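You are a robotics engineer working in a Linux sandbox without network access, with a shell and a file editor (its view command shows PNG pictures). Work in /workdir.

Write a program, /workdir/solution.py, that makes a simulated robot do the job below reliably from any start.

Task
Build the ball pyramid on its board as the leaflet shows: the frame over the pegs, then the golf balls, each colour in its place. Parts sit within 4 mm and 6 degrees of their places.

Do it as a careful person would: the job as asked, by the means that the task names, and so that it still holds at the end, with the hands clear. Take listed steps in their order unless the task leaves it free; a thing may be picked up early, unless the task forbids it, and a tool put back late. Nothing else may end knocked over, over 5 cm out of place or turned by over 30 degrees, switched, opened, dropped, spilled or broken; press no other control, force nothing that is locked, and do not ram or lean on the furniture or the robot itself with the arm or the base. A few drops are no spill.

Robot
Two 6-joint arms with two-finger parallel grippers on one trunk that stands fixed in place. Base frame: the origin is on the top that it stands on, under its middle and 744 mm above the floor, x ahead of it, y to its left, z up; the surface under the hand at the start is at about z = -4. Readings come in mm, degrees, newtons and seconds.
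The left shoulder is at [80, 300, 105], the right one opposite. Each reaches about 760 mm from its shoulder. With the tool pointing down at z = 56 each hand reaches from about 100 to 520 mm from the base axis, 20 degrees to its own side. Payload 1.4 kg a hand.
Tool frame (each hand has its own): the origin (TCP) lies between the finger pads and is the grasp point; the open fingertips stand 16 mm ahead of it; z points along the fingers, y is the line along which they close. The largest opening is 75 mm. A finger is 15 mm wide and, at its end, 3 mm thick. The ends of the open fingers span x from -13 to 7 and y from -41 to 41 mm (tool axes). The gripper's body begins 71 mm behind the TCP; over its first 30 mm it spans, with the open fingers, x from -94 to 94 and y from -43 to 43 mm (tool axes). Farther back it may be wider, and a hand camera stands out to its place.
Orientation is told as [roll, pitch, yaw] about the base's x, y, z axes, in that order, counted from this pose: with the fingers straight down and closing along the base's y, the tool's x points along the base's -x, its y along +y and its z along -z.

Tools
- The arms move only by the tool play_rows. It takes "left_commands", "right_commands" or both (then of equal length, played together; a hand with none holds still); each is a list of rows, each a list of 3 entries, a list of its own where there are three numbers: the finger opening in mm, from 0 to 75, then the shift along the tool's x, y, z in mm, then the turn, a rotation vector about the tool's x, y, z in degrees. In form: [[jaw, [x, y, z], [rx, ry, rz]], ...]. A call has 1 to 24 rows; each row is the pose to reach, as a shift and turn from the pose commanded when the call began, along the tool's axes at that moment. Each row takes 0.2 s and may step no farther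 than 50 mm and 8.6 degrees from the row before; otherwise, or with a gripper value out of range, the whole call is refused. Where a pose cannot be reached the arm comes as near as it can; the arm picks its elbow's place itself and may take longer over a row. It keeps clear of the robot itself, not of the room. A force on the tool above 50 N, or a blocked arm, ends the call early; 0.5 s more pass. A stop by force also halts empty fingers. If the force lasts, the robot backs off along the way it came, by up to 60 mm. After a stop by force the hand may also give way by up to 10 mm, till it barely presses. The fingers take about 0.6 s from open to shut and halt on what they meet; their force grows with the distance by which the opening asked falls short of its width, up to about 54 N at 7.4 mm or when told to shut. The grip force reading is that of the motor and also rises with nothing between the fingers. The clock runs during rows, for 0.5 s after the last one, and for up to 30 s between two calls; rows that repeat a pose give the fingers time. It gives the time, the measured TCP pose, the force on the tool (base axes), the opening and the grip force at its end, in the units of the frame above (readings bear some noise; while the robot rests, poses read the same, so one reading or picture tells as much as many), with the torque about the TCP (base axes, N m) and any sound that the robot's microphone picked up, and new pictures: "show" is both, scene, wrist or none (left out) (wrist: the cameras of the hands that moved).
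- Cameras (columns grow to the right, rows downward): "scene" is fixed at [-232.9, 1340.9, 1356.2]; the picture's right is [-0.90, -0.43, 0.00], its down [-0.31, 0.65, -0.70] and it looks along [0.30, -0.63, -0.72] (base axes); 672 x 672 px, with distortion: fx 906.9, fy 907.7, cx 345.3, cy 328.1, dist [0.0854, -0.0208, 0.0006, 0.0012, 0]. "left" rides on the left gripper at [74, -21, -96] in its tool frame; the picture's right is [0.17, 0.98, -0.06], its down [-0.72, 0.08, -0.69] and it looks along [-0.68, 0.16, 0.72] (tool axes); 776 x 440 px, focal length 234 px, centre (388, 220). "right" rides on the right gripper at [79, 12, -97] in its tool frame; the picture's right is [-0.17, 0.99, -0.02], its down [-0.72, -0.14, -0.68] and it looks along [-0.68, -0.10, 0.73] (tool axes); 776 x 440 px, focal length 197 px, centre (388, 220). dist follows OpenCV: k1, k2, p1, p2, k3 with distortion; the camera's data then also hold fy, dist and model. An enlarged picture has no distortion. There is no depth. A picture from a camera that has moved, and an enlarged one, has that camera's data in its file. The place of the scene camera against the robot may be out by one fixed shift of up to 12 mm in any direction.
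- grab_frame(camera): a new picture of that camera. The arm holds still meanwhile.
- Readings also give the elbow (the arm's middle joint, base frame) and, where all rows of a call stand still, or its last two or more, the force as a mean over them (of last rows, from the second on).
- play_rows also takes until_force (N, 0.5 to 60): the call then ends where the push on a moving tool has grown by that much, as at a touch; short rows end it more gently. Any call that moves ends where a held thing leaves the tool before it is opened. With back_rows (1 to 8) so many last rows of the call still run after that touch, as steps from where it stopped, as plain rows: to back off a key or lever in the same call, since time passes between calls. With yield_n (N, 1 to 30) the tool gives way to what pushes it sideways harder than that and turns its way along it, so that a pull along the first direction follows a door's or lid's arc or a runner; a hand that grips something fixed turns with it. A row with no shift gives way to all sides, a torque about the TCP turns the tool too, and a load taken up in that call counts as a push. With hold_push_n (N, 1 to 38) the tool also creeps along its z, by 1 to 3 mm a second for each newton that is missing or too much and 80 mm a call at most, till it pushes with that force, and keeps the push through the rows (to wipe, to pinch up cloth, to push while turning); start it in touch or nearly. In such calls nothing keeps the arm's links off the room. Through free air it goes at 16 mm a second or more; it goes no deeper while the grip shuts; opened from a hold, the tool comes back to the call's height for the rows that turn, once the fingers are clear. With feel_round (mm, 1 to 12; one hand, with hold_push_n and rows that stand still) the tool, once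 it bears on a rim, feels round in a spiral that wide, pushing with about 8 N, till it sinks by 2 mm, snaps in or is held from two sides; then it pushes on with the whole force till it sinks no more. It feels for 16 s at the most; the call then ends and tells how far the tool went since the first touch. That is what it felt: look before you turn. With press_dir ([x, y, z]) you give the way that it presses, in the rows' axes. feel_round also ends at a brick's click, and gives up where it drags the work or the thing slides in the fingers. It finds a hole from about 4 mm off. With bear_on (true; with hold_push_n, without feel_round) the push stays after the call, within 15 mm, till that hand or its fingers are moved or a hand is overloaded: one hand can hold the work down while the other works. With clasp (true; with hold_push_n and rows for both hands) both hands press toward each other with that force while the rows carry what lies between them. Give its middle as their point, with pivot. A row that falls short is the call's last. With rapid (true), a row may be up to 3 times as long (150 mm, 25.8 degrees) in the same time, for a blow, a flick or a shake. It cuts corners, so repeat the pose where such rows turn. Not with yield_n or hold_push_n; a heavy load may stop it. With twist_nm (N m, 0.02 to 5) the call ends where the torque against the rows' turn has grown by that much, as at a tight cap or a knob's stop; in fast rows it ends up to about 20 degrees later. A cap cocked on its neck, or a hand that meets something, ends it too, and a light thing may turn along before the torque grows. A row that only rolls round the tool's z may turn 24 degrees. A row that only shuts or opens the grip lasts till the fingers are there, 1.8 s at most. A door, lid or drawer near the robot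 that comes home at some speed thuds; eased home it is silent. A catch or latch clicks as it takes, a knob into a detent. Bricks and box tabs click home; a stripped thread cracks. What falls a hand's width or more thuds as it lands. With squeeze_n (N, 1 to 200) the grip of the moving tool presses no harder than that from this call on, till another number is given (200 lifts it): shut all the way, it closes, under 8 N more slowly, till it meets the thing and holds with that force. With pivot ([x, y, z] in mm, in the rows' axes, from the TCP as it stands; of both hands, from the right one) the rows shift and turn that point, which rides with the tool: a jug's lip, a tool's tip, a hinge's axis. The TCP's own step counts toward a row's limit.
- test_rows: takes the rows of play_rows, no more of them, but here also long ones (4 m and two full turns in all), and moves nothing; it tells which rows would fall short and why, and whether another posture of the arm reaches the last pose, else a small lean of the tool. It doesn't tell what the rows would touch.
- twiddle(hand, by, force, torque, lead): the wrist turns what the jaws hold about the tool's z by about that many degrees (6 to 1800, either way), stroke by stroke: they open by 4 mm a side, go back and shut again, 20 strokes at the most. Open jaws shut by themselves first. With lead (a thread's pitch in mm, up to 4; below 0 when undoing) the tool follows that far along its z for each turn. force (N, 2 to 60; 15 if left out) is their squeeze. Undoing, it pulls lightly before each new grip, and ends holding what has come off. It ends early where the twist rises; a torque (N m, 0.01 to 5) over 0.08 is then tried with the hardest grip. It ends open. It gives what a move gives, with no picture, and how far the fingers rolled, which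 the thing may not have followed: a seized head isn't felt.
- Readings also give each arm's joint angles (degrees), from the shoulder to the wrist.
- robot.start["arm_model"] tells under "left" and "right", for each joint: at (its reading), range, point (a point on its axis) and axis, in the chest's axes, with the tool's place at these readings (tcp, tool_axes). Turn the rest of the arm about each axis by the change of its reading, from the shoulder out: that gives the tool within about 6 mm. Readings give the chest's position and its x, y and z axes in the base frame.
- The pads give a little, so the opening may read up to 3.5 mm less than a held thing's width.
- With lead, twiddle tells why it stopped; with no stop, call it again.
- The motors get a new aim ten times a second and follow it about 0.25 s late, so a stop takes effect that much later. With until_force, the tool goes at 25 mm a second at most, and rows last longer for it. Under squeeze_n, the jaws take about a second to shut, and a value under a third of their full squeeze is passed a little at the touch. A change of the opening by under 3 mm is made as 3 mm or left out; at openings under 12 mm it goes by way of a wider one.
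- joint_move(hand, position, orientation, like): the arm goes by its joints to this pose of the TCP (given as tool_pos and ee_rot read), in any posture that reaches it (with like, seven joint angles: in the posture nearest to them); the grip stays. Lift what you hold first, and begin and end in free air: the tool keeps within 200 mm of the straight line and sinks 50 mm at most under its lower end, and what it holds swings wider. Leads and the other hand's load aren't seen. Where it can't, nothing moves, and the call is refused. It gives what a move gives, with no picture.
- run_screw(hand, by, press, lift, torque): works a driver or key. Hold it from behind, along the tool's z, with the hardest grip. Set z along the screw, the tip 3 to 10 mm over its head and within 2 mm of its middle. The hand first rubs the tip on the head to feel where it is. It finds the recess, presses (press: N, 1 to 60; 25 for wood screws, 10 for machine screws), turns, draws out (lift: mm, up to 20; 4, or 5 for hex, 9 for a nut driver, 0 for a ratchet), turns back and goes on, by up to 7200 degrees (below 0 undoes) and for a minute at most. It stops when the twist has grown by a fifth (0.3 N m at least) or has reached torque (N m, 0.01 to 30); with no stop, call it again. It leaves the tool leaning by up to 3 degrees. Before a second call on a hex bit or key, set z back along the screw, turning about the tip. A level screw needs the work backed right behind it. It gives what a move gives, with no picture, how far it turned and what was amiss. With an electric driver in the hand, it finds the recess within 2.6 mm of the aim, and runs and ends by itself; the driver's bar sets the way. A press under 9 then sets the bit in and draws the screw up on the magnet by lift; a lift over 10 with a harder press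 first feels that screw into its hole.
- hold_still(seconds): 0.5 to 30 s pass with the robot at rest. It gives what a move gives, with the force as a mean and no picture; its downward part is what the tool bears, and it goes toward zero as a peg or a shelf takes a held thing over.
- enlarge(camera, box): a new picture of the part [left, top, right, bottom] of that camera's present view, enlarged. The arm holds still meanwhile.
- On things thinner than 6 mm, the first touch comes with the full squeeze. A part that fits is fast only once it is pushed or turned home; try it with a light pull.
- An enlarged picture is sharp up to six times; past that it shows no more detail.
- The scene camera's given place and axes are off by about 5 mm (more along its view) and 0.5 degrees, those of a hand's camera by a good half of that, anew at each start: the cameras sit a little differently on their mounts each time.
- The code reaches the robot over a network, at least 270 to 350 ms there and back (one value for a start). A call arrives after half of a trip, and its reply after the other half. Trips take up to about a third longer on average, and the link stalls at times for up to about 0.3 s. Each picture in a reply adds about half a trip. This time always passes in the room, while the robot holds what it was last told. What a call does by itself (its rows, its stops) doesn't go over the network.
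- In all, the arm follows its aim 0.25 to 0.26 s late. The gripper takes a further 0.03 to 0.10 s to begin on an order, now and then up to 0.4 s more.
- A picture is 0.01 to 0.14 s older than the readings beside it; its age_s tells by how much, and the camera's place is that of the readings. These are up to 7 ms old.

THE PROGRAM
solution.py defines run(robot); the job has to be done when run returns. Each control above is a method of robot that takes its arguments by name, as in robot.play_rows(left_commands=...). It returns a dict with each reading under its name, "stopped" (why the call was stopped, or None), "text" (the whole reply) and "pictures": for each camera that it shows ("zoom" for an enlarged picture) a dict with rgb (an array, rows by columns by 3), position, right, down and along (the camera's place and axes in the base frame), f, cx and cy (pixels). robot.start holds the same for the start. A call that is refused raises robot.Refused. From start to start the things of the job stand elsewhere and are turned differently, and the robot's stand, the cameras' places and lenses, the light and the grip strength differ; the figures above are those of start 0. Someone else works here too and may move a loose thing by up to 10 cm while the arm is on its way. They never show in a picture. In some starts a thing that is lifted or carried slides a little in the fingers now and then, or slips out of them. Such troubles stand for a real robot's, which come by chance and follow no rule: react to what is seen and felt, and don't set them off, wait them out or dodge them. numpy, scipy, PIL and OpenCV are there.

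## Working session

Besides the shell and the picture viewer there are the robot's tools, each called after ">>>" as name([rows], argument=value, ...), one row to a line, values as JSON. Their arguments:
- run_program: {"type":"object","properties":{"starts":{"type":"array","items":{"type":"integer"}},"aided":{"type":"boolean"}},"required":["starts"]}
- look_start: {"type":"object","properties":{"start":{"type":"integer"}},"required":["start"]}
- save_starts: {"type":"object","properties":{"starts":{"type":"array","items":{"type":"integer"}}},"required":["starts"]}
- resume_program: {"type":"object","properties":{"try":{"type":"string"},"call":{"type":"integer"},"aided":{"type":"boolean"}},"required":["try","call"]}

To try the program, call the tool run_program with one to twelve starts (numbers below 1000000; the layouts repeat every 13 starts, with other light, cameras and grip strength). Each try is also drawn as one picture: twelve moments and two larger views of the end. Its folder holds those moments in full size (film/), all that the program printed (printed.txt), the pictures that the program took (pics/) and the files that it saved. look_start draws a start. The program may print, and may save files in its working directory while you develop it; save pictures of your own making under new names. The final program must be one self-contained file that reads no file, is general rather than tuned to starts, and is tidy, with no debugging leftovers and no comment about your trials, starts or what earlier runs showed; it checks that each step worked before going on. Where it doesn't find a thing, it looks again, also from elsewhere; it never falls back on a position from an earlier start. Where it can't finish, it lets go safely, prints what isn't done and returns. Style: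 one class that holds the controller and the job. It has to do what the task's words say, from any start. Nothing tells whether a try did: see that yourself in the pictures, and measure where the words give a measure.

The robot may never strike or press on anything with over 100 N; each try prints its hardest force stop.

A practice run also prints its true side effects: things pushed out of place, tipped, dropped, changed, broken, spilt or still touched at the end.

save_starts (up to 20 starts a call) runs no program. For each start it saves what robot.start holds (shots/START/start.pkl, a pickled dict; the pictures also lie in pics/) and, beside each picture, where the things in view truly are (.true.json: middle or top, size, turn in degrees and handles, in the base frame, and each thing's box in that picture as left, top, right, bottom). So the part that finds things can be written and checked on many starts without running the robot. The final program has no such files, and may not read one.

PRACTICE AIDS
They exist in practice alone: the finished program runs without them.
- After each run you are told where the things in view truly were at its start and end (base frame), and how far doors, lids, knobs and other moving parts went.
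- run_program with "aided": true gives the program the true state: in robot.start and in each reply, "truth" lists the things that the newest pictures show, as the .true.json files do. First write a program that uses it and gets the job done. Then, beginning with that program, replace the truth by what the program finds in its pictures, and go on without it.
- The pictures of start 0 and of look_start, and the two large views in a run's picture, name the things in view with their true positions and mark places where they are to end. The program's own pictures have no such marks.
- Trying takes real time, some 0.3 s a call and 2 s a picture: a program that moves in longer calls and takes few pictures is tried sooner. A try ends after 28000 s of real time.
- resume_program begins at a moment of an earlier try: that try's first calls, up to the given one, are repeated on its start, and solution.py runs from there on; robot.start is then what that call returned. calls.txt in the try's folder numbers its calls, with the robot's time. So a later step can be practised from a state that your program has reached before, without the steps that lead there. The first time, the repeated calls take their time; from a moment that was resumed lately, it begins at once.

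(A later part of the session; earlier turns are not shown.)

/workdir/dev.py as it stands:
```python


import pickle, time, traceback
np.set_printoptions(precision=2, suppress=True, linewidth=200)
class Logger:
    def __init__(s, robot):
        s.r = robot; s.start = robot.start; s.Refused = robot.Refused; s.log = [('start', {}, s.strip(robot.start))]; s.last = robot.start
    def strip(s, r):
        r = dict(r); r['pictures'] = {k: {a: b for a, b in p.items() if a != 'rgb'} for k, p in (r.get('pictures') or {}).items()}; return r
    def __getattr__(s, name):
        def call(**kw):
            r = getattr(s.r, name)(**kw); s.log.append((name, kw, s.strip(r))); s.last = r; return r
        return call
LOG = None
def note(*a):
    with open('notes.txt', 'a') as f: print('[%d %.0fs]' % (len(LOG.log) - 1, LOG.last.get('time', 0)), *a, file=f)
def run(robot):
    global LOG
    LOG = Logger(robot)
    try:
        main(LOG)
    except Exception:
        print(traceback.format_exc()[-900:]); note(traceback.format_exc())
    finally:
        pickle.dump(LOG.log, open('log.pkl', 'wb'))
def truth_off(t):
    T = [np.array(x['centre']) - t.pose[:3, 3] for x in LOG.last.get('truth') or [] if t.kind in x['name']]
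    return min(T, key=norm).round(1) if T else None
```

```bash
cd /workdir && ls && cat build.sh && wc -l src/*.py
```

```text
an.py
build.sh
cal0.py
dev.py
e1.py
e2.py
e3.py
fit0.py
kin.py
mon.py
pics
runs
shots
solution.py
src
start0
t_board.py
t_cal.py
t_cal2.py
t_col.py
t_det.py
t_fing.py
t_leaf.py
t_lib.py
t_plan.py
t_wb.py
tab.py
v
x1.py
#!/bin/sh
# build.sh [extra files appended, e.g. dev.py]
cat src/*.py "$@" > solution.py
  361 src/10_head.py
  175 src/20_pictures.py
   84 src/30_moving.py
  276 src/40_seeing.py
  140 src/50_planning.py
   94 src/60_job.py
 1130 total
```

```bash
cd /workdir && cat src/10_head.py
```

```text
"""Build the ball pyramid: two dark rails, two light rails, then fourteen golf balls.

The hand cameras survey the table from above and each arm calibrates itself on the board.
Every part is then picked and placed under the eye of the hand's camera; what only the far
arm can reach is first set down between the arms.

Lengths are in mm and angles in degrees.  A pose is a 4 x 4 matrix, in the base frame unless
its name says otherwise.  Sizes of things are nominal: the true scale is measured.
"""
import functools
import itertools
from types import SimpleNamespace as Record

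import cv2
import numpy as np
from numpy.linalg import inv, norm
from scipy.optimize import least_squares
from scipy.spatial.transform import Rotation

# The robot.  Joint angles are counted so that both arms share one model.
SIDE = {"left": 1, "right": -1}
SHOULDER = np.array([60.0, 300.0, 105.0])
SHOULDER_OUT, UPPER_ARM, FOREARM, ELBOW_BEND = 20.0, 264.0, 252.25, 13.76
WRIST, HAND = 74.0, np.array([44.0, 0.0, 166.3])
JOINT_LOW = np.array([-146, -86, 20, -87, -86, -117.0])
JOINT_HIGH = np.array([146, 116, 173, 87, 86, 117.0])
FINGERTIP, NARROW = 16.0, 14.0
TOOL_DOWN = np.diag([-1.0, 1.0, -1.0, 1.0])
TABLE_GUESS = -4.0
RISE, ROOM = 27.0, 8.0

# Postures of the left arm; MIRROR turns them into those of the right one.
MIRROR = {"left": np.ones(6), "right": np.array([-1, 1, 1, 1, -1, -1])}
PARKED = np.array([60, -20, 95, 85, 0, 0])
SURVEY = np.array([0, -12, 90, 85, 25, -112])
SURVEY_SWINGS = (-88, -50, -12, 26)
SWING = np.eye(6)[0]

# An arm's faults: six joint offsets, the sag of three joints, the turn and shift of its camera,
# and the turn and shift of its foot.  Together they leave the TCP about true in mid reach.
FAULT_MEAN = np.r_[np.zeros(6), 0.3, 0.1, 0.3, np.zeros(6), 0, -0.6, 0, np.zeros(3)]
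FAULT_SPREAD = np.repeat([0.5, 2.5, 0.2, 0.3, 3.0, 0.4, 15.0], 3)
MID_REACH = np.array([0, 25, 75, 80, 0, 0])
BACKLASH = np.array([0.15, 0, 0, 0, 0.08, 0])

# The things.  The board's origin is the top of its middle hole; its name plate lies towards -y.
BALL, PITCH, BOARD_THICK = 21.3, 45.9, 20.0
PEG_X, PEG_Y, PEG_HIGH = 89.7, 82.7, 21.0
RAIL_HOLE = {"dark": PEG_Y, "light": PEG_X}
RAIL_WIDE, RAIL_HIGH = 20.0, 16.0
SHEET_WIDE, SHEET_LONG, SHEET_SLOPE = 420.0, 297.0, 59.0
BALL_COLOURS = ("white", "orange", "yellow", "pink")

# Least and greatest hue, saturation and brightness (that of the table is 1).
COLOURS = {"table": ((85, 0.11, 0.2), (180, 0.6, 1.9)),
           "white": ((-60, 0.0, 1.0), (300, 0.24, 9)),
           "orange": ((7, 0.48, 0.7), (42, 1, 9)),
           "yellow": ((46, 0.38, 0.7), (85, 1, 9)),
           "pink": ((-45, 0.28, 0.7), (7, 1, 9)),
           "dark": ((-15, 0.12, 0.3), (50, 0.7, 1.5)),
           "light": ((-60, 0.0, 1.1), (300, 0.45, 9))}
TABLE_TINT = np.array([0.77, 1.0, 0.81])

# The grid on which the table is mapped: rows run along y, columns along x.
CELL = 2.5
GRID = np.stack(np.meshgrid(np.arange(-150, 850, CELL), np.arange(-1000, 1000, CELL)), -1)


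# ---------------------------------------------------------------- geometry

def shift(x, y, z):
    pose = np.eye(4)
    pose[:3, 3] = x, y, z
    return pose


def turn(x, y, z):
    """The pose that turns by this rotation vector."""
    pose = np.eye(4)
    pose[:3, :3] = cv2.Rodrigues(np.radians([x, y, z]))[0]
    return pose


def twist(pose):
    """A pose as its rotation vector and its shift."""
    return np.r_[Rotation.from_matrix(pose[:3, :3]).as_rotvec(degrees=True), pose[:3, 3]]


def untwist(six):
    return shift(*six[3:]) @ turn(*six[:3])


def between(first, second, part):
    return first @ untwist(part * twist(inv(first) @ second))


def apply(pose, points):
    return np.asarray(points, float) @ pose[:3, :3].T + pose[:3, 3]


def unit(vectors):
    return vectors / (norm(vectors, axis=-1, keepdims=True) + 1e-12)


def circle(count):
    angles = np.arange(count) * 2 * np.pi / count
    return np.c_[np.cos(angles), np.sin(angles), np.zeros(count)]


def spokes(axes, count):
    """Unit vectors all round each axis, at right angles to it."""
    first = unit(np.cross(axes, [1, 0, 0.01]))
    return circle(count)[:, :2] @ np.stack([first, np.cross(unit(axes), first)], axis=-2)


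def corners(*spans):
    return np.array(list(itertools.product(*spans)), float)


def solid(pose, half=(0, 0, 0), radius=0.0):
    """A box of these half sizes, grown by a radius."""
    return inv(pose), np.array(half, float), radius


def rod(start, end, radius):
    along = np.subtract(end, start)
    pose = shift(*(start + along / 2))
    pose[:3, :3] = np.linalg.svd(along[None])[2].T
    return solid(pose, (norm(along) / 2, 0, 0), radius)


def distance(points, solids):
    """Signed distance from each point to the nearest solid."""
    flat = np.asarray(points, np.float32).reshape(-1, 3).T
    nearest = np.full(flat.shape[1], 1e3, np.float32)
    for to_local, half, radius in solids:
        to_local = to_local.astype(np.float32)
        out = abs(to_local[:3, :3] @ flat + to_local[:3, 3:]) - np.float32(half)[:, None]
        gap = np.sqrt((np.maximum(out, 0) ** 2).sum(0)) + np.minimum(out.max(0), 0) - radius
        nearest = np.minimum(nearest, gap)
    return nearest.reshape(np.shape(points)[:-1])


def hidden(eye, points, solids):
    """Which points have one of the solids between them and the eye."""
    blocked = np.zeros(len(points), bool)
    way, length = unit(eye - points), norm(eye - points, axis=1)
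    for to_local, half, radius in solids:
        start, along = apply(to_local, points), way @ to_local[:3, :3].T + 1e-9
        if half.any():
            walls = (np.array([[[-1]], [[1]]]) * (half + radius - 0.3) - start) / along
            blocked |= np.minimum(walls.max(0).min(1), length) > np.maximum(walls.min(0).max(1), 0)
        else:
            closest = np.clip(-(start * along).sum(1), 0, length)[:, None]
            blocked |= norm(start + closest * along, axis=1) < radius - 0.3
    return blocked


# ---------------------------------------------------------------- the arms

def arm_frames(hand, q):
    """Poses of the shoulder, the elbow, the two wrist joints and the tool."""
    shoulder = shift(*SHOULDER * [1, SIDE[hand], 1]) @ turn(0, 0, q[0]) @ shift(SHOULDER_OUT, 0, 0)
    elbow = shoulder @ turn(0, q[1], 0) @ shift(0, 0, UPPER_ARM)
    wrist = elbow @ turn(0, q[2] - ELBOW_BEND, 0) @ shift(0, 0, FOREARM)
    palm = wrist @ turn(0, q[3] + ELBOW_BEND, 0) @ shift(0, 0, WRIST)
    tool = palm @ turn(-q[4], 0, 0) @ turn(0, 0, -q[5]) @ shift(*HAND)
    return shoulder, elbow, wrist, palm, tool


def forward(hand, q):
    return arm_frames(hand, q)[-1]


def inverse(hand, tool):
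    """Joint angles for a tool pose; beyond the reach the elbow comes out straight."""
    palm = apply(tool, -HAND) - SHOULDER * [1, SIDE[hand], 1]
    swing = np.arctan2(palm[1], palm[0])
    axes = turn(0, 0, -np.degrees(swing)) @ tool
    pitch = np.arctan2(axes[0, 2], axes[2, 2]) % (2 * np.pi)
    yaw = np.arcsin(np.clip(axes[1, 2], -1, 1))
    rest = turn(np.degrees(yaw), 0, 0) @ turn(0, -np.degrees(pitch), 0) @ axes
    out = np.hypot(*palm[:2]) - SHOULDER_OUT - WRIST * np.sin(pitch)
    up = palm[2] - WRIST * np.cos(pitch)
    cosine = (out ** 2 + up ** 2 - UPPER_ARM ** 2 - FOREARM ** 2) / (2 * UPPER_ARM * FOREARM)
    bend = np.arccos(np.clip(cosine, -1, 1))
    lift = np.arctan2(out, up) - np.arctan2(FOREARM * np.sin(bend),
                                            UPPER_ARM + FOREARM * np.cos(bend))
    elbow = bend + np.radians(ELBOW_BEND)
    roll = -np.arctan2(rest[1, 0], rest[0, 0])
    return np.degrees([swing, lift, elbow, pitch - lift - elbow, yaw, roll])


def joint_room(q):
    return min((q - JOINT_LOW).min(), (JOINT_HIGH - q).min())


def joint_error(faults, q):
    """True minus read joint angles: fixed offsets, and sag under the arm's weight."""
    upper, fore, hand = np.sin(np.radians(np.cumsum(q[1:4]) - [0, ELBOW_BEND, 0]))
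    loads = np.array([upper + 0.55 * fore + 0.14 * hand, fore + 0.25 * hand, hand])
    return faults[:6] + np.r_[0, faults[6:9] * loads, 0, 0]


def foot_error(hand, faults):
    shoulder = SHOULDER * [1, SIDE[hand], 1]
    return shift(*shoulder) @ untwist(faults[15:]) @ shift(*-shoulder)


def true_tool(hand, faults, q):
    return foot_error(hand, faults) @ forward(hand, q + joint_error(faults, q))


def true_camera(view, faults):
    return true_tool(view.hand, faults, view.q) @ view.mount @ untwist(faults[9:15])


def gripper_hulls(jaw):
    """Corners of the convex pieces of the gripper, in the tool frame."""
    sections = ((FINGERTIP, -5, 3), (-7, -25, 6.5), (-35, -50, 18), (-56, -97, 26), (-72, -97, 26))
    hulls = [corners((-97, 9), (-44, 44), (-66, -92)), corners((-97, -14), (-30, 30), (-92, -150))]
    for side, pair in itertools.product((-1, 1), zip(sections, sections[1:])):
        hulls.append(np.array([[(back, 7)[i], side * (jaw / 2 + j * thick), z]
                               for i in (0, 1) for j in (0, 1) for z, back, thick in pair]))
    return hulls


@functools.lru_cache(maxsize=None)
def gripper_points(jaw):
    """Points over the gripper, closest together at the fingertips."""
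    points = []
    for hull in gripper_hulls(jaw):
        counts = (5, 2, 7) if hull[:, 2].max() > 0 else (5, 2 if hull[0, 2] > -60 else 4, 3)
        blend = [np.linspace([1, 0], [0, 1], count) for count in counts]
        points.append(np.einsum("ai,bj,ck,ijkx->abcx", *blend, hull.reshape(2, 2, 2, 3)))
    return np.unique(np.vstack([part.reshape(-1, 3) for part in points]).round(2), axis=0)


def arm_solids(hand, q):
    """An arm's foot plate, column, upper arm, forearm, wrist and hand."""
    shoulder, elbow, wrist, palm, tool = (frame[:3, 3] for frame in arm_frames(hand, q))
    foot = SHOULDER * [1, SIDE[hand], 0]
    return [solid(shift(*foot), (38, 102, 14)), rod(foot, shoulder, 42), rod(shoulder, elbow, 42),
            rod(elbow, wrist, 55), rod(wrist, palm, 60), rod(palm, (palm + 2 * tool) / 3, 80)]


def mast_solids():
    return [rod(np.zeros(3), (0, 0, 45), 52), rod(np.zeros(3), (-153, 0, 541), 28),
            solid(shift(-100, 0, 640), radius=90)]


# ---------------------------------------------------------------- the things

def leaflet_steps():
    """The places on the board in the leaflet's order, as (kind, nominal pose)."""
    low, rise = 15.1, 27.6
    steps = [("dark", shift(s * PEG_X, 0, RAIL_HIGH / 2) @ turn(0, 0, 90)) for s in (1, -1)]
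    steps += [("light", shift(0, s * PEG_Y, RAIL_HIGH / 2)) for s in (1, -1)]
    square = corners((1, -1), (1, -1))
    layers = (("white", [(0, 0), (0, 1), (1, 0), (-1, 0), (0, -1)], 0), ("orange", square, 0),
              ("yellow", square / 2, 1), ("pink", [(0, 0)], 2))
    return steps + [(kind, shift(x * PITCH, y * PITCH, low + layer * rise))
                    for kind, cells, layer in layers for x, y in cells]


def shape(kind):
    """A thing's solids as (middle, half sizes, radius)."""
    if kind in BALL_COLOURS:
        return [((0, 0, 0), (0, 0, 0), BALL)]
    if kind in RAIL_HOLE:
        tab = 4 if kind == "light" else -4
        return [((0, 0, 0), (RAIL_HOLE[kind] - 10.4, 10, 8), 0),
                ((0, 0, tab), (RAIL_HOLE[kind] + 10, 10, 4), 0)]
    if kind == "leaflet":
        return [((SHEET_LONG / 2, 0, -20), (SHEET_LONG / 2, SHEET_WIDE / 2, 20), 0)]
    pegs = corners((-PEG_X, PEG_X), (-PEG_Y, PEG_Y), (PEG_HIGH / 2,))
    return [((0, -11, -10), (104.7, 107.7, 10), 0)] + [(peg, (2, 2, 8.5), 2) for peg in pegs]


def moved(thing, pose):
    return Record(kind=thing.kind, scale=thing.scale, pose=pose)


def without(things, thing):
    return [other for other in things if other is not thing]


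def solids_of(things):
    return [solid(thing.pose @ shift(*np.multiply(middle, thing.scale)),
                  np.multiply(half, thing.scale), radius * thing.scale)
            for thing in things for middle, half, radius in shape(thing.kind)]


def core(thing):
    """Points down the middle of a ball or a rail, and how far the thing reaches round them."""
    half, radius = (RAIL_HOLE[thing.kind], RAIL_WIDE / 2) if thing.kind in RAIL_HOLE else (0, BALL)
    line = np.linspace([-half, 0, 0], [half, 0, 0], 17)
    return apply(thing.pose, thing.scale * line), thing.scale * radius


def overlap(first, second):
    """How deep one ball or rail lies in another, as a share of its thickness."""
    points, radius = core(first)
    return np.median(radius - distance(points, solids_of([second]))) / (2 * radius)


def line_edge(start, end, step=4.0):
    along = np.subtract(end, start)
    count = max(2, int(norm(along) / step))
    parts = (np.arange(count)[:, None] + 0.5) / count
    return np.hstack([start + parts * along, np.tile(unit(along), (count, 1))])


def round_edge(middle, radius, count):
    return np.hstack([middle + radius * circle(count), np.cross([0, 0, 1], circle(count))])


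@functools.lru_cache(maxsize=None)
def sharp_edges(kind):
    """Points on the edges of an angular thing, each followed by the edge's direction."""
    if kind == "board":
        holes = corners((-PITCH, 0, PITCH), (-PITCH, 0, PITCH), (0,))
        edges = [round_edge(hole, 14.8, 20) for hole in holes]
        for z in (0, -BOARD_THICK):
            edges += [line_edge((-96, y, z), (96, y, z), 5) for y in (-118.7, 96.7)]
            edges += [line_edge((x, -110, z), (x, 88, z), 5) for x in (-104.7, 104.7)]
        return np.vstack(edges)
    if kind == "leaflet":
        sheet = corners((0, SHEET_LONG), (-SHEET_WIDE / 2, SHEET_WIDE / 2), (0,))[[0, 1, 3, 2, 0]]
        return np.vstack([line_edge(start, end, 10) for start, end in zip(sheet, sheet[1:])])
    hole, up = RAIL_HOLE[kind], -1 if kind == "light" else 1
    half = [(hole + 10, -8 * up), (hole + 10, 0), (hole - 10.4, 0), (hole - 10.4, 8 * up)]
    profile = half + [(-x, z) for x, z in reversed(half)]
    edges = [round_edge(middle, 4.6, 16) for middle in corners((-hole, hole), (0,), (0, -8 * up))]
    for (x0, z0), (x1, z1) in zip(profile, profile[1:] + profile[:1]):
        edges += [line_edge((x0, y, z0), (x1, y, z1)) for y in (-10, 10)]
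        edges.append(line_edge((x0, -9, z0), (x0, 9, z0), 2.5))
    return np.vstack(edges)


def outline(thing, eye):
    """The edges that a thing may show to the eye, with their directions."""
    if thing.kind not in BALL_COLOURS:
        edges = sharp_edges(thing.kind)
        return np.hstack([apply(thing.pose, thing.scale * edges[:, :3]),
                          edges[:, 3:] @ thing.pose[:3, :3].T])
    sight, radius = thing.pose[:3, 3] - eye, thing.scale * BALL
    shrink = max(0.1, 1 - (radius / norm(sight)) ** 2)
    rim = eye + shrink * sight + radius * np.sqrt(shrink) * spokes(sight, 48)
    return np.hstack([rim, np.cross(unit(sight), spokes(sight, 48))])


def face(thing, eye):
    """Points on the side that a ball or a rail turns to the eye, well inside its outline."""
    if thing.kind in BALL_COLOURS:
        toward = unit(eye - thing.pose[:3, 3])
        rings = [unit(toward + slope * spokes(toward, 16)) for slope in (0.3, 0.7, 1.2)]
        return thing.pose[:3, 3] + thing.scale * BALL * np.vstack(rings)
    return apply(thing.pose, thing.scale * corners(range(-65, 66, 5), (-5, 0, 5), (RAIL_HIGH / 2,)))
```

```bash
cd /workdir && cat src/20_pictures.py src/30_moving.py
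```

```text
# ---------------------------------------------------------------- pictures

def pixels(view, local):
    """Where points given in the camera's frame lie in the picture."""
    return np.clip(view.middle + view.f * local[..., :2] / np.maximum(local[..., 2:], 5), -9e3, 9e3)


def project(view, points):
    return pixels(view, apply(inv(view.pose), points))


def sample(image, at):
    flat = np.float32(at).reshape(-1, 2)
    rows = np.pad(flat, ((0, 64 - len(flat) % 64), (0, 0))).reshape(-1, 64, 2)
    values = cv2.remap(image, rows, None, cv2.INTER_LINEAR).reshape(-1, *image.shape[2:])
    return values[:len(flat)].reshape(np.shape(at)[:-1] + image.shape[2:])


def make_view(picture, arm):
    """A hand camera's picture, its colours balanced on the table's and the gripper masked."""
    camera = shift(*picture["position"])
    left, _, right = np.linalg.svd(np.c_[picture["right"], picture["down"], picture["along"]])
    camera[:3, :3] = left @ right
    view = Record(f=picture["f"], middle=np.array([picture["cx"], picture["cy"]]) - 0.5,
                  hand=arm.hand, q=arm.q, mount=inv(forward(arm.hand, arm.q)) @ camera)
    view.pose = true_camera(view, arm.faults)
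    rgb = cv2.GaussianBlur(np.float32(picture["rgb"]), (0, 0), 0.7)
    view.lab = cv2.cvtColor(rgb / 255, cv2.COLOR_RGB2Lab)
    gripper = np.zeros(rgb.shape[:2], np.uint8)
    for hull in gripper_hulls(arm.width):
        seen = np.int32(pixels(view, apply(inv(view.mount @ untwist(arm.faults[9:15])), hull)))
        cv2.fillConvexPoly(gripper, cv2.convexHull(seen), 1)
    view.open = np.pad(1 - np.float32(cv2.dilate(gripper, np.ones((7, 7))))[2:-2, 2:-2], 2)

    ground = corners(range(50, 600, 10), range(-600, 600, 10), (TABLE_GUESS,))
    shades = sample(rgb * view.open[..., None], project(view, ground))
    greens = shades[shades[:, 1] > np.maximum(shades[:, 0], 1.08 * shades[:, ::2].mean(1))]
    green = np.median(np.vstack([greens, 110 * TABLE_TINT]), axis=0)
    gain = (TABLE_TINT * green[1] / green) ** 0.6 / green[1]
    view.hsv = cv2.cvtColor(rgb * np.float32(gain), cv2.COLOR_RGB2HSV)
    view.hsv[..., 0] = (view.hsv[..., 0] + 60) % 360 - 60
    return view


def coloured(view, colour):
    """1 where the picture has this colour, else 0."""
    mask = view.open * (cv2.inRange(view.hsv, *np.float64(COLOURS[colour])) > 0)
    return mask if colour == "table" else mask * (1 - coloured(view, "table"))


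def edge_offsets(view, at, normals, reach):
    """Offset of the likeliest edge along each normal in pixels, and how distinct it is (0 to 1)."""
    steps = np.arange(-reach - 1.5, reach + 1.6, 0.5)
    lines = at[:, None] + steps[:, None] * normals[:, None]
    aside = (normals @ [[0, 1], [-1, 0]])[:, None]
    left, mid, right = (sample(view.lab, lines + side * aside) for side in (-1, 0, 1))
    profile = (left + mid + right) / 3
    across = norm(profile[:, 4:] - profile[:, :-4], axis=2)
    before, here, after = across[:, :-2], across[:, 1:-1], across[:, 2:]
    peak = (here >= before) & (here > after) & (here > 1.5 * norm(right - left, axis=2)[:, 3:-3])
    peak &= sample(view.open, lines[:, 3:-3]) > 0.99
    distinct = peak * here ** 2 / (here ** 2 + 16)
    steps = steps[3:-3]
    best = np.arange(len(at)), (distinct * np.exp(-(steps / reach) ** 2)).argmax(1)
    fine = 0.25 * (after - before)[best] / np.maximum((2 * here - before - after)[best], 1e-3)
    return steps[best[1]] + np.clip(fine, -0.25, 0.25), distinct[best]


def fit_edges(view, edges, pose, spread, reach):
    """Move a pose until its edges (in its own frame) lie on those of the picture.

    spread is how far each part of the pose may be off, reach the search width in pixels.
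    Returns the pose, its support (the share of the edges that the picture bears out, in the
    direction where that is least) and its covariance.
    """
    points, directions = edges[:, :3], edges[:, 3:]
    prior = np.diag(np.asarray(spread, float) ** -2)
    change = np.eye(4)
    for width in np.r_[np.geomspace(reach, 2.5, 9), 2.5, 2]:
        seen = inv(view.pose) @ pose @ change
        local = apply(seen, points)
        at = pixels(view, local)
        normals = unit(pixels(view, apply(seen, points + directions)) - at) @ [[0, 1], [-1, 0]]
        offsets, distinct = edge_offsets(view, at, normals, width)
        depth = np.maximum(local[:, 2:], 5)
        pull = np.c_[normals, -(normals * local[:, :2] / depth).sum(1)] * view.f / depth
        pull = pull @ seen[:3, :3]
        jacobian = np.c_[np.radians(np.cross(points, pull)), pull]
        step, drift = np.zeros(6), prior @ twist(change)
        for slack in (width, width / 2, width / 4):
            weights = distinct / (1 + ((offsets - jacobian @ step) / slack) ** 2) * 2 / width
            information = jacobian.T @ (weights[:, None] * jacobian) + prior
            step = np.linalg.solve(information, jacobian.T @ (weights * offsets) - drift)
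        change = change @ untwist(step)
    borne = (abs(offsets - jacobian @ step) < 1.2) & (distinct > 0.25)
    shares = (normals @ circle(24)[:12, :2].T) ** 2 + 0.02
    return pose @ change, (borne @ shares / shares.sum(0)).min(), inv(information)


def grid_at(z):
    return np.dstack([GRID, np.broadcast_to(z, GRID.shape[:2])])


def from_above(view, z, *images):
    """The part of the grid that a view covers at this height, and images laid onto it."""
    at = project(view, grid_at(z))
    covered = (sample(view.open, at) > 0.99) & (norm(GRID - view.pose[:2, 3], axis=2) < 480)
    return [np.float32(covered)] + [(sample(image, at).T * covered.T).T for image in images]


def ball_seeds(view, colour, heights, radius):
    """Places on the grid where a ball of this colour would explain a spot in the picture."""
    mask = cv2.morphologyEx(coloured(view, colour), cv2.MORPH_CLOSE, np.ones((3, 3)))
    cells = np.nonzero(from_above(view, heights, cv2.blur(mask, (9, 9)))[1] > 0.5)
    middles = grid_at(heights)[cells]
    rim = radius * spokes(middles - view.pose[:3, 3], 16)
    inner, outer = (project(view, middles[:, None] + part * rim) for part in (0.8, 1.2))
    contrast = ((sample(view.lab, inner) - sample(view.lab, outer)) ** 2).sum(2)
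    core = sample(mask, project(view, middles[:, None] + 0.6 * rim)).mean(1)
    score = core * (contrast / (contrast + 100)).mean(1)
    seeds = []
    while len(seeds) < 12 and score.max(initial=0) > 0.35:
        seeds.append(middles[score.argmax()])
        score[norm(middles - seeds[-1], axis=1) < 1.2 * radius] = 0
    return seeds


def edge_field(covered, lab):
    """Edge strength and doubled edge angle as a vector, so that light or dark doesn't matter."""
    gx, gy = (cv2.Sobel(lab, cv2.CV_32F, *axis) / 4 for axis in ((1, 0), (0, 1)))
    xx, yy, xy = (gx * gx).sum(2), (gy * gy).sum(2), (gx * gy).sum(2)
    weight = cv2.erode(covered, np.ones((3, 3))) / (xx + yy + 40)
    return cv2.GaussianBlur(np.dstack([(yy - xx) * weight, -2 * xy * weight]), (0, 0), 0.7)


def edge_pattern(pose, edges):
    x, y = edges[:, 3], edges[:, 4]
    return pose, edges[:, :2], np.c_[x * x - y * y, 2 * x * y] / len(edges)


def patch_pattern(pose, inside, outside):
    """A pattern that wants a mask set at the points inside and clear at those outside."""
    values = np.repeat([1 / len(inside), -1 / len(outside)], [len(inside), len(outside)])
    return pose, apply(pose, np.vstack([inside, outside]))[:, :2], values[:, None]


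def best_matches(field, patterns, count):
    """The best places of patterns on a field over the grid, as (score, pose).

    A pattern is a pose, points round it in the plane, and the field's values wanted there.
    """
    left, top, wide, high = cv2.boundingRect(np.uint8(field.any(axis=2)))
    if not wide:
        return []
    margin = 8 + int(max(abs(points).max() for _, points, _ in patterns) / CELL)
    field = np.pad(field[top:top + high, left:left + wide], ((margin,) * 2, (margin,) * 2, (0, 0)))
    planes = cv2.split(np.float32(field))
    found = []
    for pose, points, values in patterns:
        score = np.zeros((high, wide), np.float32)
        for (x, y), wanted in zip(np.int32(np.rint(points / CELL)) + margin, values):
            for plane, weight in zip(planes, wanted):
                if weight:
                    cv2.scaleAdd(plane[y:y + high, x:x + wide], weight, score, score)
        for _ in range(3):
            _, best, _, (x, y) = cv2.minMaxLoc(score)
            found.append((best, shift(*GRID[top + y, left + x], 0) @ pose))
            cv2.circle(score, (x, y), 8, -1.0, -1)
    kept = []
    for score, pose in sorted(found, key=lambda match: -match[0]):
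        if len(kept) < count and all(norm(twist(inv(other) @ pose)) > 15 for _, other in kept):
            kept.append((score, pose))
    return kept


class PyramidBuilder:
    """Controls both arms and builds the pyramid."""

    def __init__(self, robot):
        self.robot = robot
        self.arms = {hand: Record(hand=hand, q=MID_REACH, faults=FAULT_MEAN, held=None)
                     for hand in SIDE}
        self.take_readings(robot.start)
        for hand, arm in self.arms.items():
            arm.aim, arm.jaw = arm.q, arm.width
            arm.lens = make_view(robot.start["pictures"][hand], arm)
        self.scale, self.table = 1.0, TABLE_GUESS
        self.board = self.leaflet = None
        self.loose, self.sightings = [], []
        self.bare = np.zeros(GRID.shape[:2], bool)
        self.steps = [Record(kind=kind, seat=seat, done=False) for kind, seat in leaflet_steps()]

    # ------------------------------------------------------------ moving

    def take_readings(self, reply):
        for hand, arm in self.arms.items():
            tool = shift(*reply[f"{hand}_tool_pos"])
            tool[:3, :3] = Rotation.from_euler("xyz", reply[f"{hand}_ee_rot"], True).as_matrix()
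            motors = inverse(hand, tool @ TOOL_DOWN)
            arm.q = np.clip(arm.q, motors - BACKLASH, motors + BACKLASH)
            arm.width = reply[f"{hand}_width"]

    def tool(self, arm, q=None):
        """Where the tool truly is, now or at these joint readings."""
        return true_tool(arm.hand, arm.faults, arm.q if q is None else q)

    def posture(self, arm, tool):
        """The joint readings at which the tool truly has this pose."""
        q = inverse(arm.hand, inv(foot_error(arm.hand, arm.faults)) @ tool)
        return q - joint_error(arm.faults, q - joint_error(arm.faults, q))

    def send(self, arm, postures, **options):
        """Play these postures as the rows of one call."""
        origin = inv(forward(arm.hand, arm.aim))
        steps = [twist(origin @ forward(arm.hand, q)).tolist() for q in postures]
        rows = [[float(np.clip(arm.jaw, 0, 75)), step[3:], step[:3]] for step in steps]
        reply = self.robot.play_rows(**{f"{arm.hand}_commands": rows}, **options)
        self.take_readings(reply)
        arm.aim = postures[-1]
        return reply

    def move(self, arm, postures, pace=1.0, **options):
        """Go through these postures, easing in and out.  False if the arm was stopped."""
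        knots = np.array([arm.aim, *postures])
        fine = np.vstack([np.linspace(a, b, 2 + int(abs(b - a).max()))
                          for a, b in zip(knots, knots[1:])])
        poses = [forward(arm.hand, q) for q in fine]
        steps = np.array([twist(inv(a) @ b) for a, b in zip(poses, poses[1:])]).reshape(-1, 2, 3)
        rows = np.r_[0, np.cumsum((norm(steps, axis=2) / [7.5, 42]).max(1) / pace + 1e-6)]
        calls = int(np.ceil(rows[-1] / 22))
        count = int(np.ceil(rows[-1] / calls)) + 2
        speeds = np.minimum(3, np.minimum(1 + np.arange(count), count - np.arange(count)))
        for call in range(calls):
            at = (call + np.cumsum(speeds) / speeds.sum()) * rows[-1] / calls
            stretch = np.transpose([np.interp(at, rows, joint) for joint in fine.T])
            if self.send(arm, stretch, **options)["stopped"]:
                return False
        return True

    def glide(self, arm, tool, within):
        """Go slowly and straight to a tool pose, making up for the joints' friction.

        Returns how far off the tool ends.
        """
        for _ in range(3):
            start, lag = self.tool(arm), np.clip(arm.aim - arm.q, -1, 1)
            line = [self.posture(arm, between(start, tool, part / 4)) + lag for part in (1, 2, 3, 4)]
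            if not self.move(arm, line, pace=0.3):
                return np.inf
            off = norm(twist(inv(tool) @ self.tool(arm)))
            note('   glide', (self.tool(arm) - tool)[:3, 3], twist(self.tool(arm) @ inv(tool))[:3], 'lag', arm.aim - arm.q)  #DEV
            if off < within:
                break
        return off

    def set_jaw(self, arm, jaw):
        arm.jaw = jaw
        self.send(arm, [arm.aim] * 3)
```

```bash
cd /workdir && cat src/40_seeing.py
```

```text
    # ------------------------------------------------------------ what is where

    def thing(self, kind, pose):
        return Record(kind=kind, scale=self.scale, pose=pose)

    def seated(self, step):
        """The part of a step as it lies in its place."""
        seat = shift(*(self.scale - 1) * step.seat[:3, 3]) @ step.seat
        return self.thing(step.kind, self.board.pose @ seat)

    def pyramid(self):
        return [self.board] + [self.seated(step) for step in self.steps if step.done]

    def scene(self):
        return [thing for thing in self.pyramid() + [self.leaflet] + self.loose if thing]

    def carried(self, arm, q=None):
        return [moved(arm.held, self.tool(arm, q) @ arm.held.pose)] if arm.held else []

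    def partner(self, arm):
        return without(self.arms.values(), arm)[0]

    def robot_solids(self, arm):
        other = self.partner(arm)
        return mast_solids() + arm_solids(other.hand, other.q)

    # ------------------------------------------------------------ seeing

    def look(self, arm):
        picture = self.send(arm, [arm.aim], show="wrist")["pictures"][arm.hand]
        return self.view_of(arm, picture)

    def view_of(self, arm, picture):
        view = make_view(picture, arm)
        view.robot = self.robot_solids(arm) + arm_solids(arm.hand, arm.q)[:3]
        view.load = self.carried(arm)
        return view

    def in_sight(self, view, points, things):
        """Which points the view shows, past the robot, its load and these things."""
        shown = sample(view.open, project(view, points)) > 0.99
        if shown.any():
            screens = view.robot + solids_of(things + view.load)
            shown[shown] = ~hidden(view.pose[:3, 3], points[shown], screens)
        return shown

    def shades(self, view, thing, colour, others):
        """For each point of a thing's face that the view shows, whether it has this colour."""
        points = face(thing, view.pose[:3, 3])
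        points = points[self.in_sight(view, points, others)]
        return sample(coloured(view, colour), project(view, points))

    def fit(self, view, group, others, spread, *reaches):
        """Fit a rigid group of things to a view.  The result stands for the first of them."""
        fit = moved(group[0], group[0].pose)
        for reach in reaches:
            pose = fit.pose
            parts = [moved(thing, pose @ inv(group[0].pose) @ thing.pose) for thing in group]
            edges = np.vstack([outline(part, view.pose[:3, 3]) for part in parts])
            edges = edges[self.in_sight(view, edges[:, :3], parts + others)]
            fit.shown, fit.support = len(edges), 0.0
            if fit.shown < 12:
                break
            edges = np.c_[apply(inv(pose), edges[:, :3]), edges[:, 3:] @ pose[:3, :3]]
            fit.pose, fit.support, fit.doubt = fit_edges(view, edges, pose, spread, reach)
        return fit

    def fit_board(self, view, pose):
        """The board, with what is on it, fitted from a rough pose; None if it isn't there."""
        group = [moved(thing, pose @ inv(self.board.pose) @ thing.pose) for thing in self.pyramid()]
        fit = self.fit(view, group, [], (5, 5, 5, 30, 30, 30), 8, 4)
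        return fit if fit.support > 0.8 and fit.shown > 200 else None

    def search_board(self, view):
        """Fits of the board anywhere in a view."""
        eye, top = view.pose[:3, 3], self.table + self.scale * BOARD_THICK
        patterns = []
        for size, yaw in itertools.product((0.94, 1, 1.06), range(0, 360, 5)):
            pose = shift(0, 0, top) @ turn(0, 0, yaw)
            edges = outline(Record(kind="board", scale=size * self.scale, pose=pose), eye)
            patterns.append(edge_pattern(pose, edges[edges[:, 2] > top - 1][::3]))
        matches = best_matches(edge_field(*from_above(view, top, view.lab)), patterns, 5)
        return list(filter(None, (self.fit_board(view, pose) for _, pose in matches)))

    def search_leaflet(self, view):
        """Fits of the leaning leaflet, which is found by its lower edge on the table."""
        inside = corners((10, 30), range(-180, 181, 20), (0,))
        outside = np.vstack([inside[:19] * -1, corners((3, 8), (-245, -230, 230, 245), (0,))])
        patterns = [patch_pattern(shift(0, 0, self.table) @ turn(0, 0, yaw), inside, outside)
                    for yaw in range(-60, 61, 3)]
        paper = from_above(view, self.table, coloured(view, "light") - coloured(view, "table"))[1]
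        eye, fits = view.pose[:3, 3], []
        for (_, pose), scale, aside in itertools.product(
                best_matches(paper[..., None], patterns, 3), (0.94, 1, 1.06), (-15, 15)):
            pose = pose @ shift(0, aside, 0) @ turn(0, -SHEET_SLOPE, 0)
            fit = self.fit(view, [Record(kind="leaflet", scale=scale, pose=pose)], [],
                           (2, 2, 2, 25, 25, 25), 16, 5)
            if fit.support > 0.85:
                stretch = (self.table - eye[2]) / (fit.pose[2, 3] - eye[2])
                fit.pose[:3, 3] = eye + stretch * (fit.pose[:3, 3] - eye)
                fit.scale *= stretch
                fits.append(fit)
        return fits

    def ball_heights(self):
        """The height of a ball's middle where it rests on each cell of the grid."""
        radius, top = self.scale * BALL, self.board.pose[2, 3]
        on_board = distance(grid_at(top - 5), solids_of([self.board])[:1]) < 0
        heights = radius + np.where(on_board, top - 3, self.table + 2)
        for ball in self.pyramid():
            if ball.kind in BALL_COLOURS:
                rise = 4 * radius ** 2 - ((GRID - ball.pose[:2, 3]) ** 2).sum(2)
                heights = np.maximum(heights, (rise > 0) * (ball.pose[2, 3] + np.sqrt(abs(rise))))
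        return heights

    def rail_seeds(self, view, kind):
        """Rough poses at which a view may show a rail."""
        half, top = RAIL_HOLE[kind] + 10, self.table + self.scale * RAIL_HIGH
        inside = corners(np.linspace(3 - half, half - 3, 13), (-6, 6), (0,))
        outside = np.vstack([inside * [1, 3, 1], corners((-half - 5, half + 5), (-5, 0, 5), (0,))])
        level = shift(0, 0, (self.table + top) / 2)
        patterns = [patch_pattern(level @ turn(0, 0, yaw), self.scale * inside,
                                  self.scale * outside) for yaw in range(0, 180, 3)]
        mask = cv2.blur(from_above(view, top, coloured(view, kind))[1], (3, 3))
        return [pose for score, pose in best_matches(mask[..., None], patterns, 5) if score > 0.4]

    def confirm(self, view, guess):
        """A ball or a rail fitted from a rough pose; None if the view doesn't bear it out."""
        others = [thing for thing in self.scene()
                  if thing.kind in ("board", "leaflet") or overlap(guess, thing) < 0.4]
        ball = guess.kind in BALL_COLOURS
        fit = self.fit(view, [guess], others, (0.5, 0.5, 3, 8, 8, 3 if ball else 1.5), 6, 3)
        if fit.support < (0.7 if ball else 0.6) or fit.shown < (20 if ball else 60):
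            return None
        shades = self.shades(view, fit, fit.kind, others)
        fit.view, fit.range = view, norm(fit.pose[:3, 3] - view.pose[:3, 3])
        return fit if shades.sum() > 0.6 * max(len(shades), 15) and fit.doubt[3, 3] < 16 else None

    def observe(self, view):
        """Bring the loose things and the map of the bare table up to date with a view."""
        self.bare |= from_above(view, self.table, coloured(view, "table"))[1] > 0.5
        self.loose = [thing for thing in self.loose if self.shades(
            view, thing, "table", without(self.scene(), thing)).sum() < 25]
        guesses, heights = list(self.loose), self.ball_heights()
        for kind in BALL_COLOURS:
            guesses += [self.thing(kind, shift(*seed))
                        for seed in ball_seeds(view, kind, heights, self.scale * BALL)]
        for kind in {step.kind for step in self.steps if not step.done} & set(RAIL_HOLE):
            guesses += [self.thing(kind, pose) for pose in self.rail_seeds(view, kind)]
        for guess in guesses:
            if any(overlap(guess, thing) > 0.4 and getattr(thing, "view", view) is view
                   for thing in self.scene()):
                continue
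            seen = self.confirm(view, guess)
            if not seen or any(overlap(seen, part) > 0.4 for part in self.pyramid()):
                continue
            same = [thing for thing in self.loose if overlap(seen, thing) > 0.4]
            if not same:
                self.loose.append(seen)
            elif seen.range < max(same[0].range, 300):
                vars(same[0]).update(vars(seen))

    # ------------------------------------------------------------ learning the scene

    def note_board(self, view, fit):
        """Keep a sighting of the board, free of scale, for the calibration."""
        seen = inv(view.pose) @ fit.pose
        seen[:3, 3] /= fit.scale
        doubt = fit.doubt + np.diag([0.13, 0.13, 0.1, 0.45, 0.45, 0.55]) ** 2
        self.sightings.append((view, seen, inv(np.linalg.cholesky(doubt))))

    def calibrate(self):
        """Solve for the arms' faults, the scale, the table's height and the board's place.

        Returns how badly each sighting fits, in standard deviations.
        """
        def adopt(x):
            for arm, part in zip(self.arms.values(), x[5:].reshape(2, -1)):
                arm.faults = FAULT_MEAN + FAULT_SPREAD * part
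            self.scale, self.table = 1 + 0.05 * x[3], TABLE_GUESS + 5 * x[4]
            top = self.table + self.scale * BOARD_THICK
            pose = shift(*place[3:5] + 5 * x[:2], top) @ turn(0, 0, place[2] + x[2])
            self.board = self.thing("board", pose)
            errors = []
            for view, seen, weigh in self.sightings:
                camera = true_camera(view, self.arms[view.hand].faults)
                board = camera @ shift(*(self.scale - 1) * seen[:3, 3]) @ seen
                errors.append(weigh @ twist(inv(pose) @ board))
            return np.array(errors)

        def misfit(x):
            errors = adopt(x)
            size = (errors ** 2).sum(1, keepdims=True) / 30 + 1e-9
            astray = [(self.tool(arm, MID_REACH) - forward(hand, MID_REACH))[:3, 3] / 3
                      for hand, arm in self.arms.items()]
            return np.r_[np.ravel(errors * np.sqrt(np.log1p(size) / size)), np.ravel(astray), x[3:]]

        place = twist(self.board.pose)
        best = least_squares(misfit, np.zeros(5 + 2 * len(FAULT_MEAN)), ftol=1e-4, max_nfev=40).x
        return np.sqrt((adopt(best) ** 2).mean(1))

    def viewpoints(self, arm, count):
        """Postures, as unlike as can be, from which a hand's camera sees the whole board."""
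        random = np.random.default_rng(len(self.sightings))
        marks = apply(self.board.pose, corners((-100, 0, 100), (-110, 0, 95), (0,)))
        middle, solids = self.board.pose[:3, 3], self.obstacles(arm)
        lens, options = arm.lens, []
        for _ in range(20000):
            q = random.uniform([-120, -35, 45, -10, -40, -110], [120, 55, 150, 85, 40, 110])
            q[0] = self.bearing(arm, middle) + q[0] / 3
            lens.q = q
            lens.pose = true_camera(lens, arm.faults)
            sight = lens.pose[:3, 3] - middle
            if (norm(sight) < 380 and sight[2] > max(0.7 * norm(sight), 200)
                    and sample(lens.open, project(lens, marks)).mean() > 0.85
                    and self.clearance(arm, q, arm.jaw, solids) > 55):
                options.append(q)
            if len(options) > 100:
                break
        chosen = [arm.q]
        while options and len(chosen) <= count:
            chosen.append(max(options, key=lambda q: norm((q - chosen) / [1, 1, 1, 1, 1, 2],
                                                          axis=1).min()))
        return sorted(chosen[1:], key=lambda q: abs(q[5] - arm.q[5]))

    def survey(self, arm, offset=0):
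        """Views of the table from above, all round an arm."""
        views = []
        arm.jaw = NARROW
        for swing in SURVEY_SWINGS:
            if self.travel(arm, MIRROR[arm.hand] * (SURVEY + (swing + offset) * SWING)):
                views.append(self.look(arm))
        return views

    def learn_scene(self, offset):
        """Find the board, calibrate both arms on it and list the things on the table."""
        self.board, self.leaflet, self.sightings = None, None, []
        views = [view for arm in self.arms.values() for view in self.survey(arm, offset)]
        self.board = self.thing("board", np.eye(4))
        fits = [(view, fit) for view in views for fit in self.search_board(view)]
        if not fits:
            self.board = None
            return False
        self.board = max((fit for _, fit in fits), key=lambda fit: (fit.support - 0.8) * fit.shown)
        for view in views:
            agreeing = [fit for seen, fit in fits if seen is view
                        and norm(twist(inv(self.board.pose) @ fit.pose) * [5, 5, 5, 1, 1, 1]) < 90]
            if agreeing:
                self.note_board(view, max(agreeing, key=lambda fit: fit.support))
        self.calibrate()
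        if not self.find_leaflet(views):
            return False
        for arm in reversed(self.arms.values()):
            for q in self.viewpoints(arm, 6):
                if self.travel(arm, q):
                    view = self.look(arm)
                    fit = self.fit_board(view, self.board.pose) or max(
                        self.search_board(view), key=lambda fit: fit.support, default=None)
                    if fit:
                        self.note_board(view, fit)
                        self.calibrate()
        misfits = self.calibrate()
        sound = [view.hand for (view, _, _), misfit in zip(self.sightings, misfits) if misfit < 3]
        if min(map(sound.count, SIDE)) < 5 or not self.find_leaflet(views):
            return False
        for view in views:
            self.observe(view)
        return True

    def find_leaflet(self, views):
        for view in views:
            view.pose = true_camera(view, self.arms[view.hand].faults)
        fits = [fit for view in views for fit in self.search_leaflet(view)]
        self.leaflet = max(fits, key=lambda fit: fit.support * fit.shown, default=None)
        return self.leaflet is not None
```

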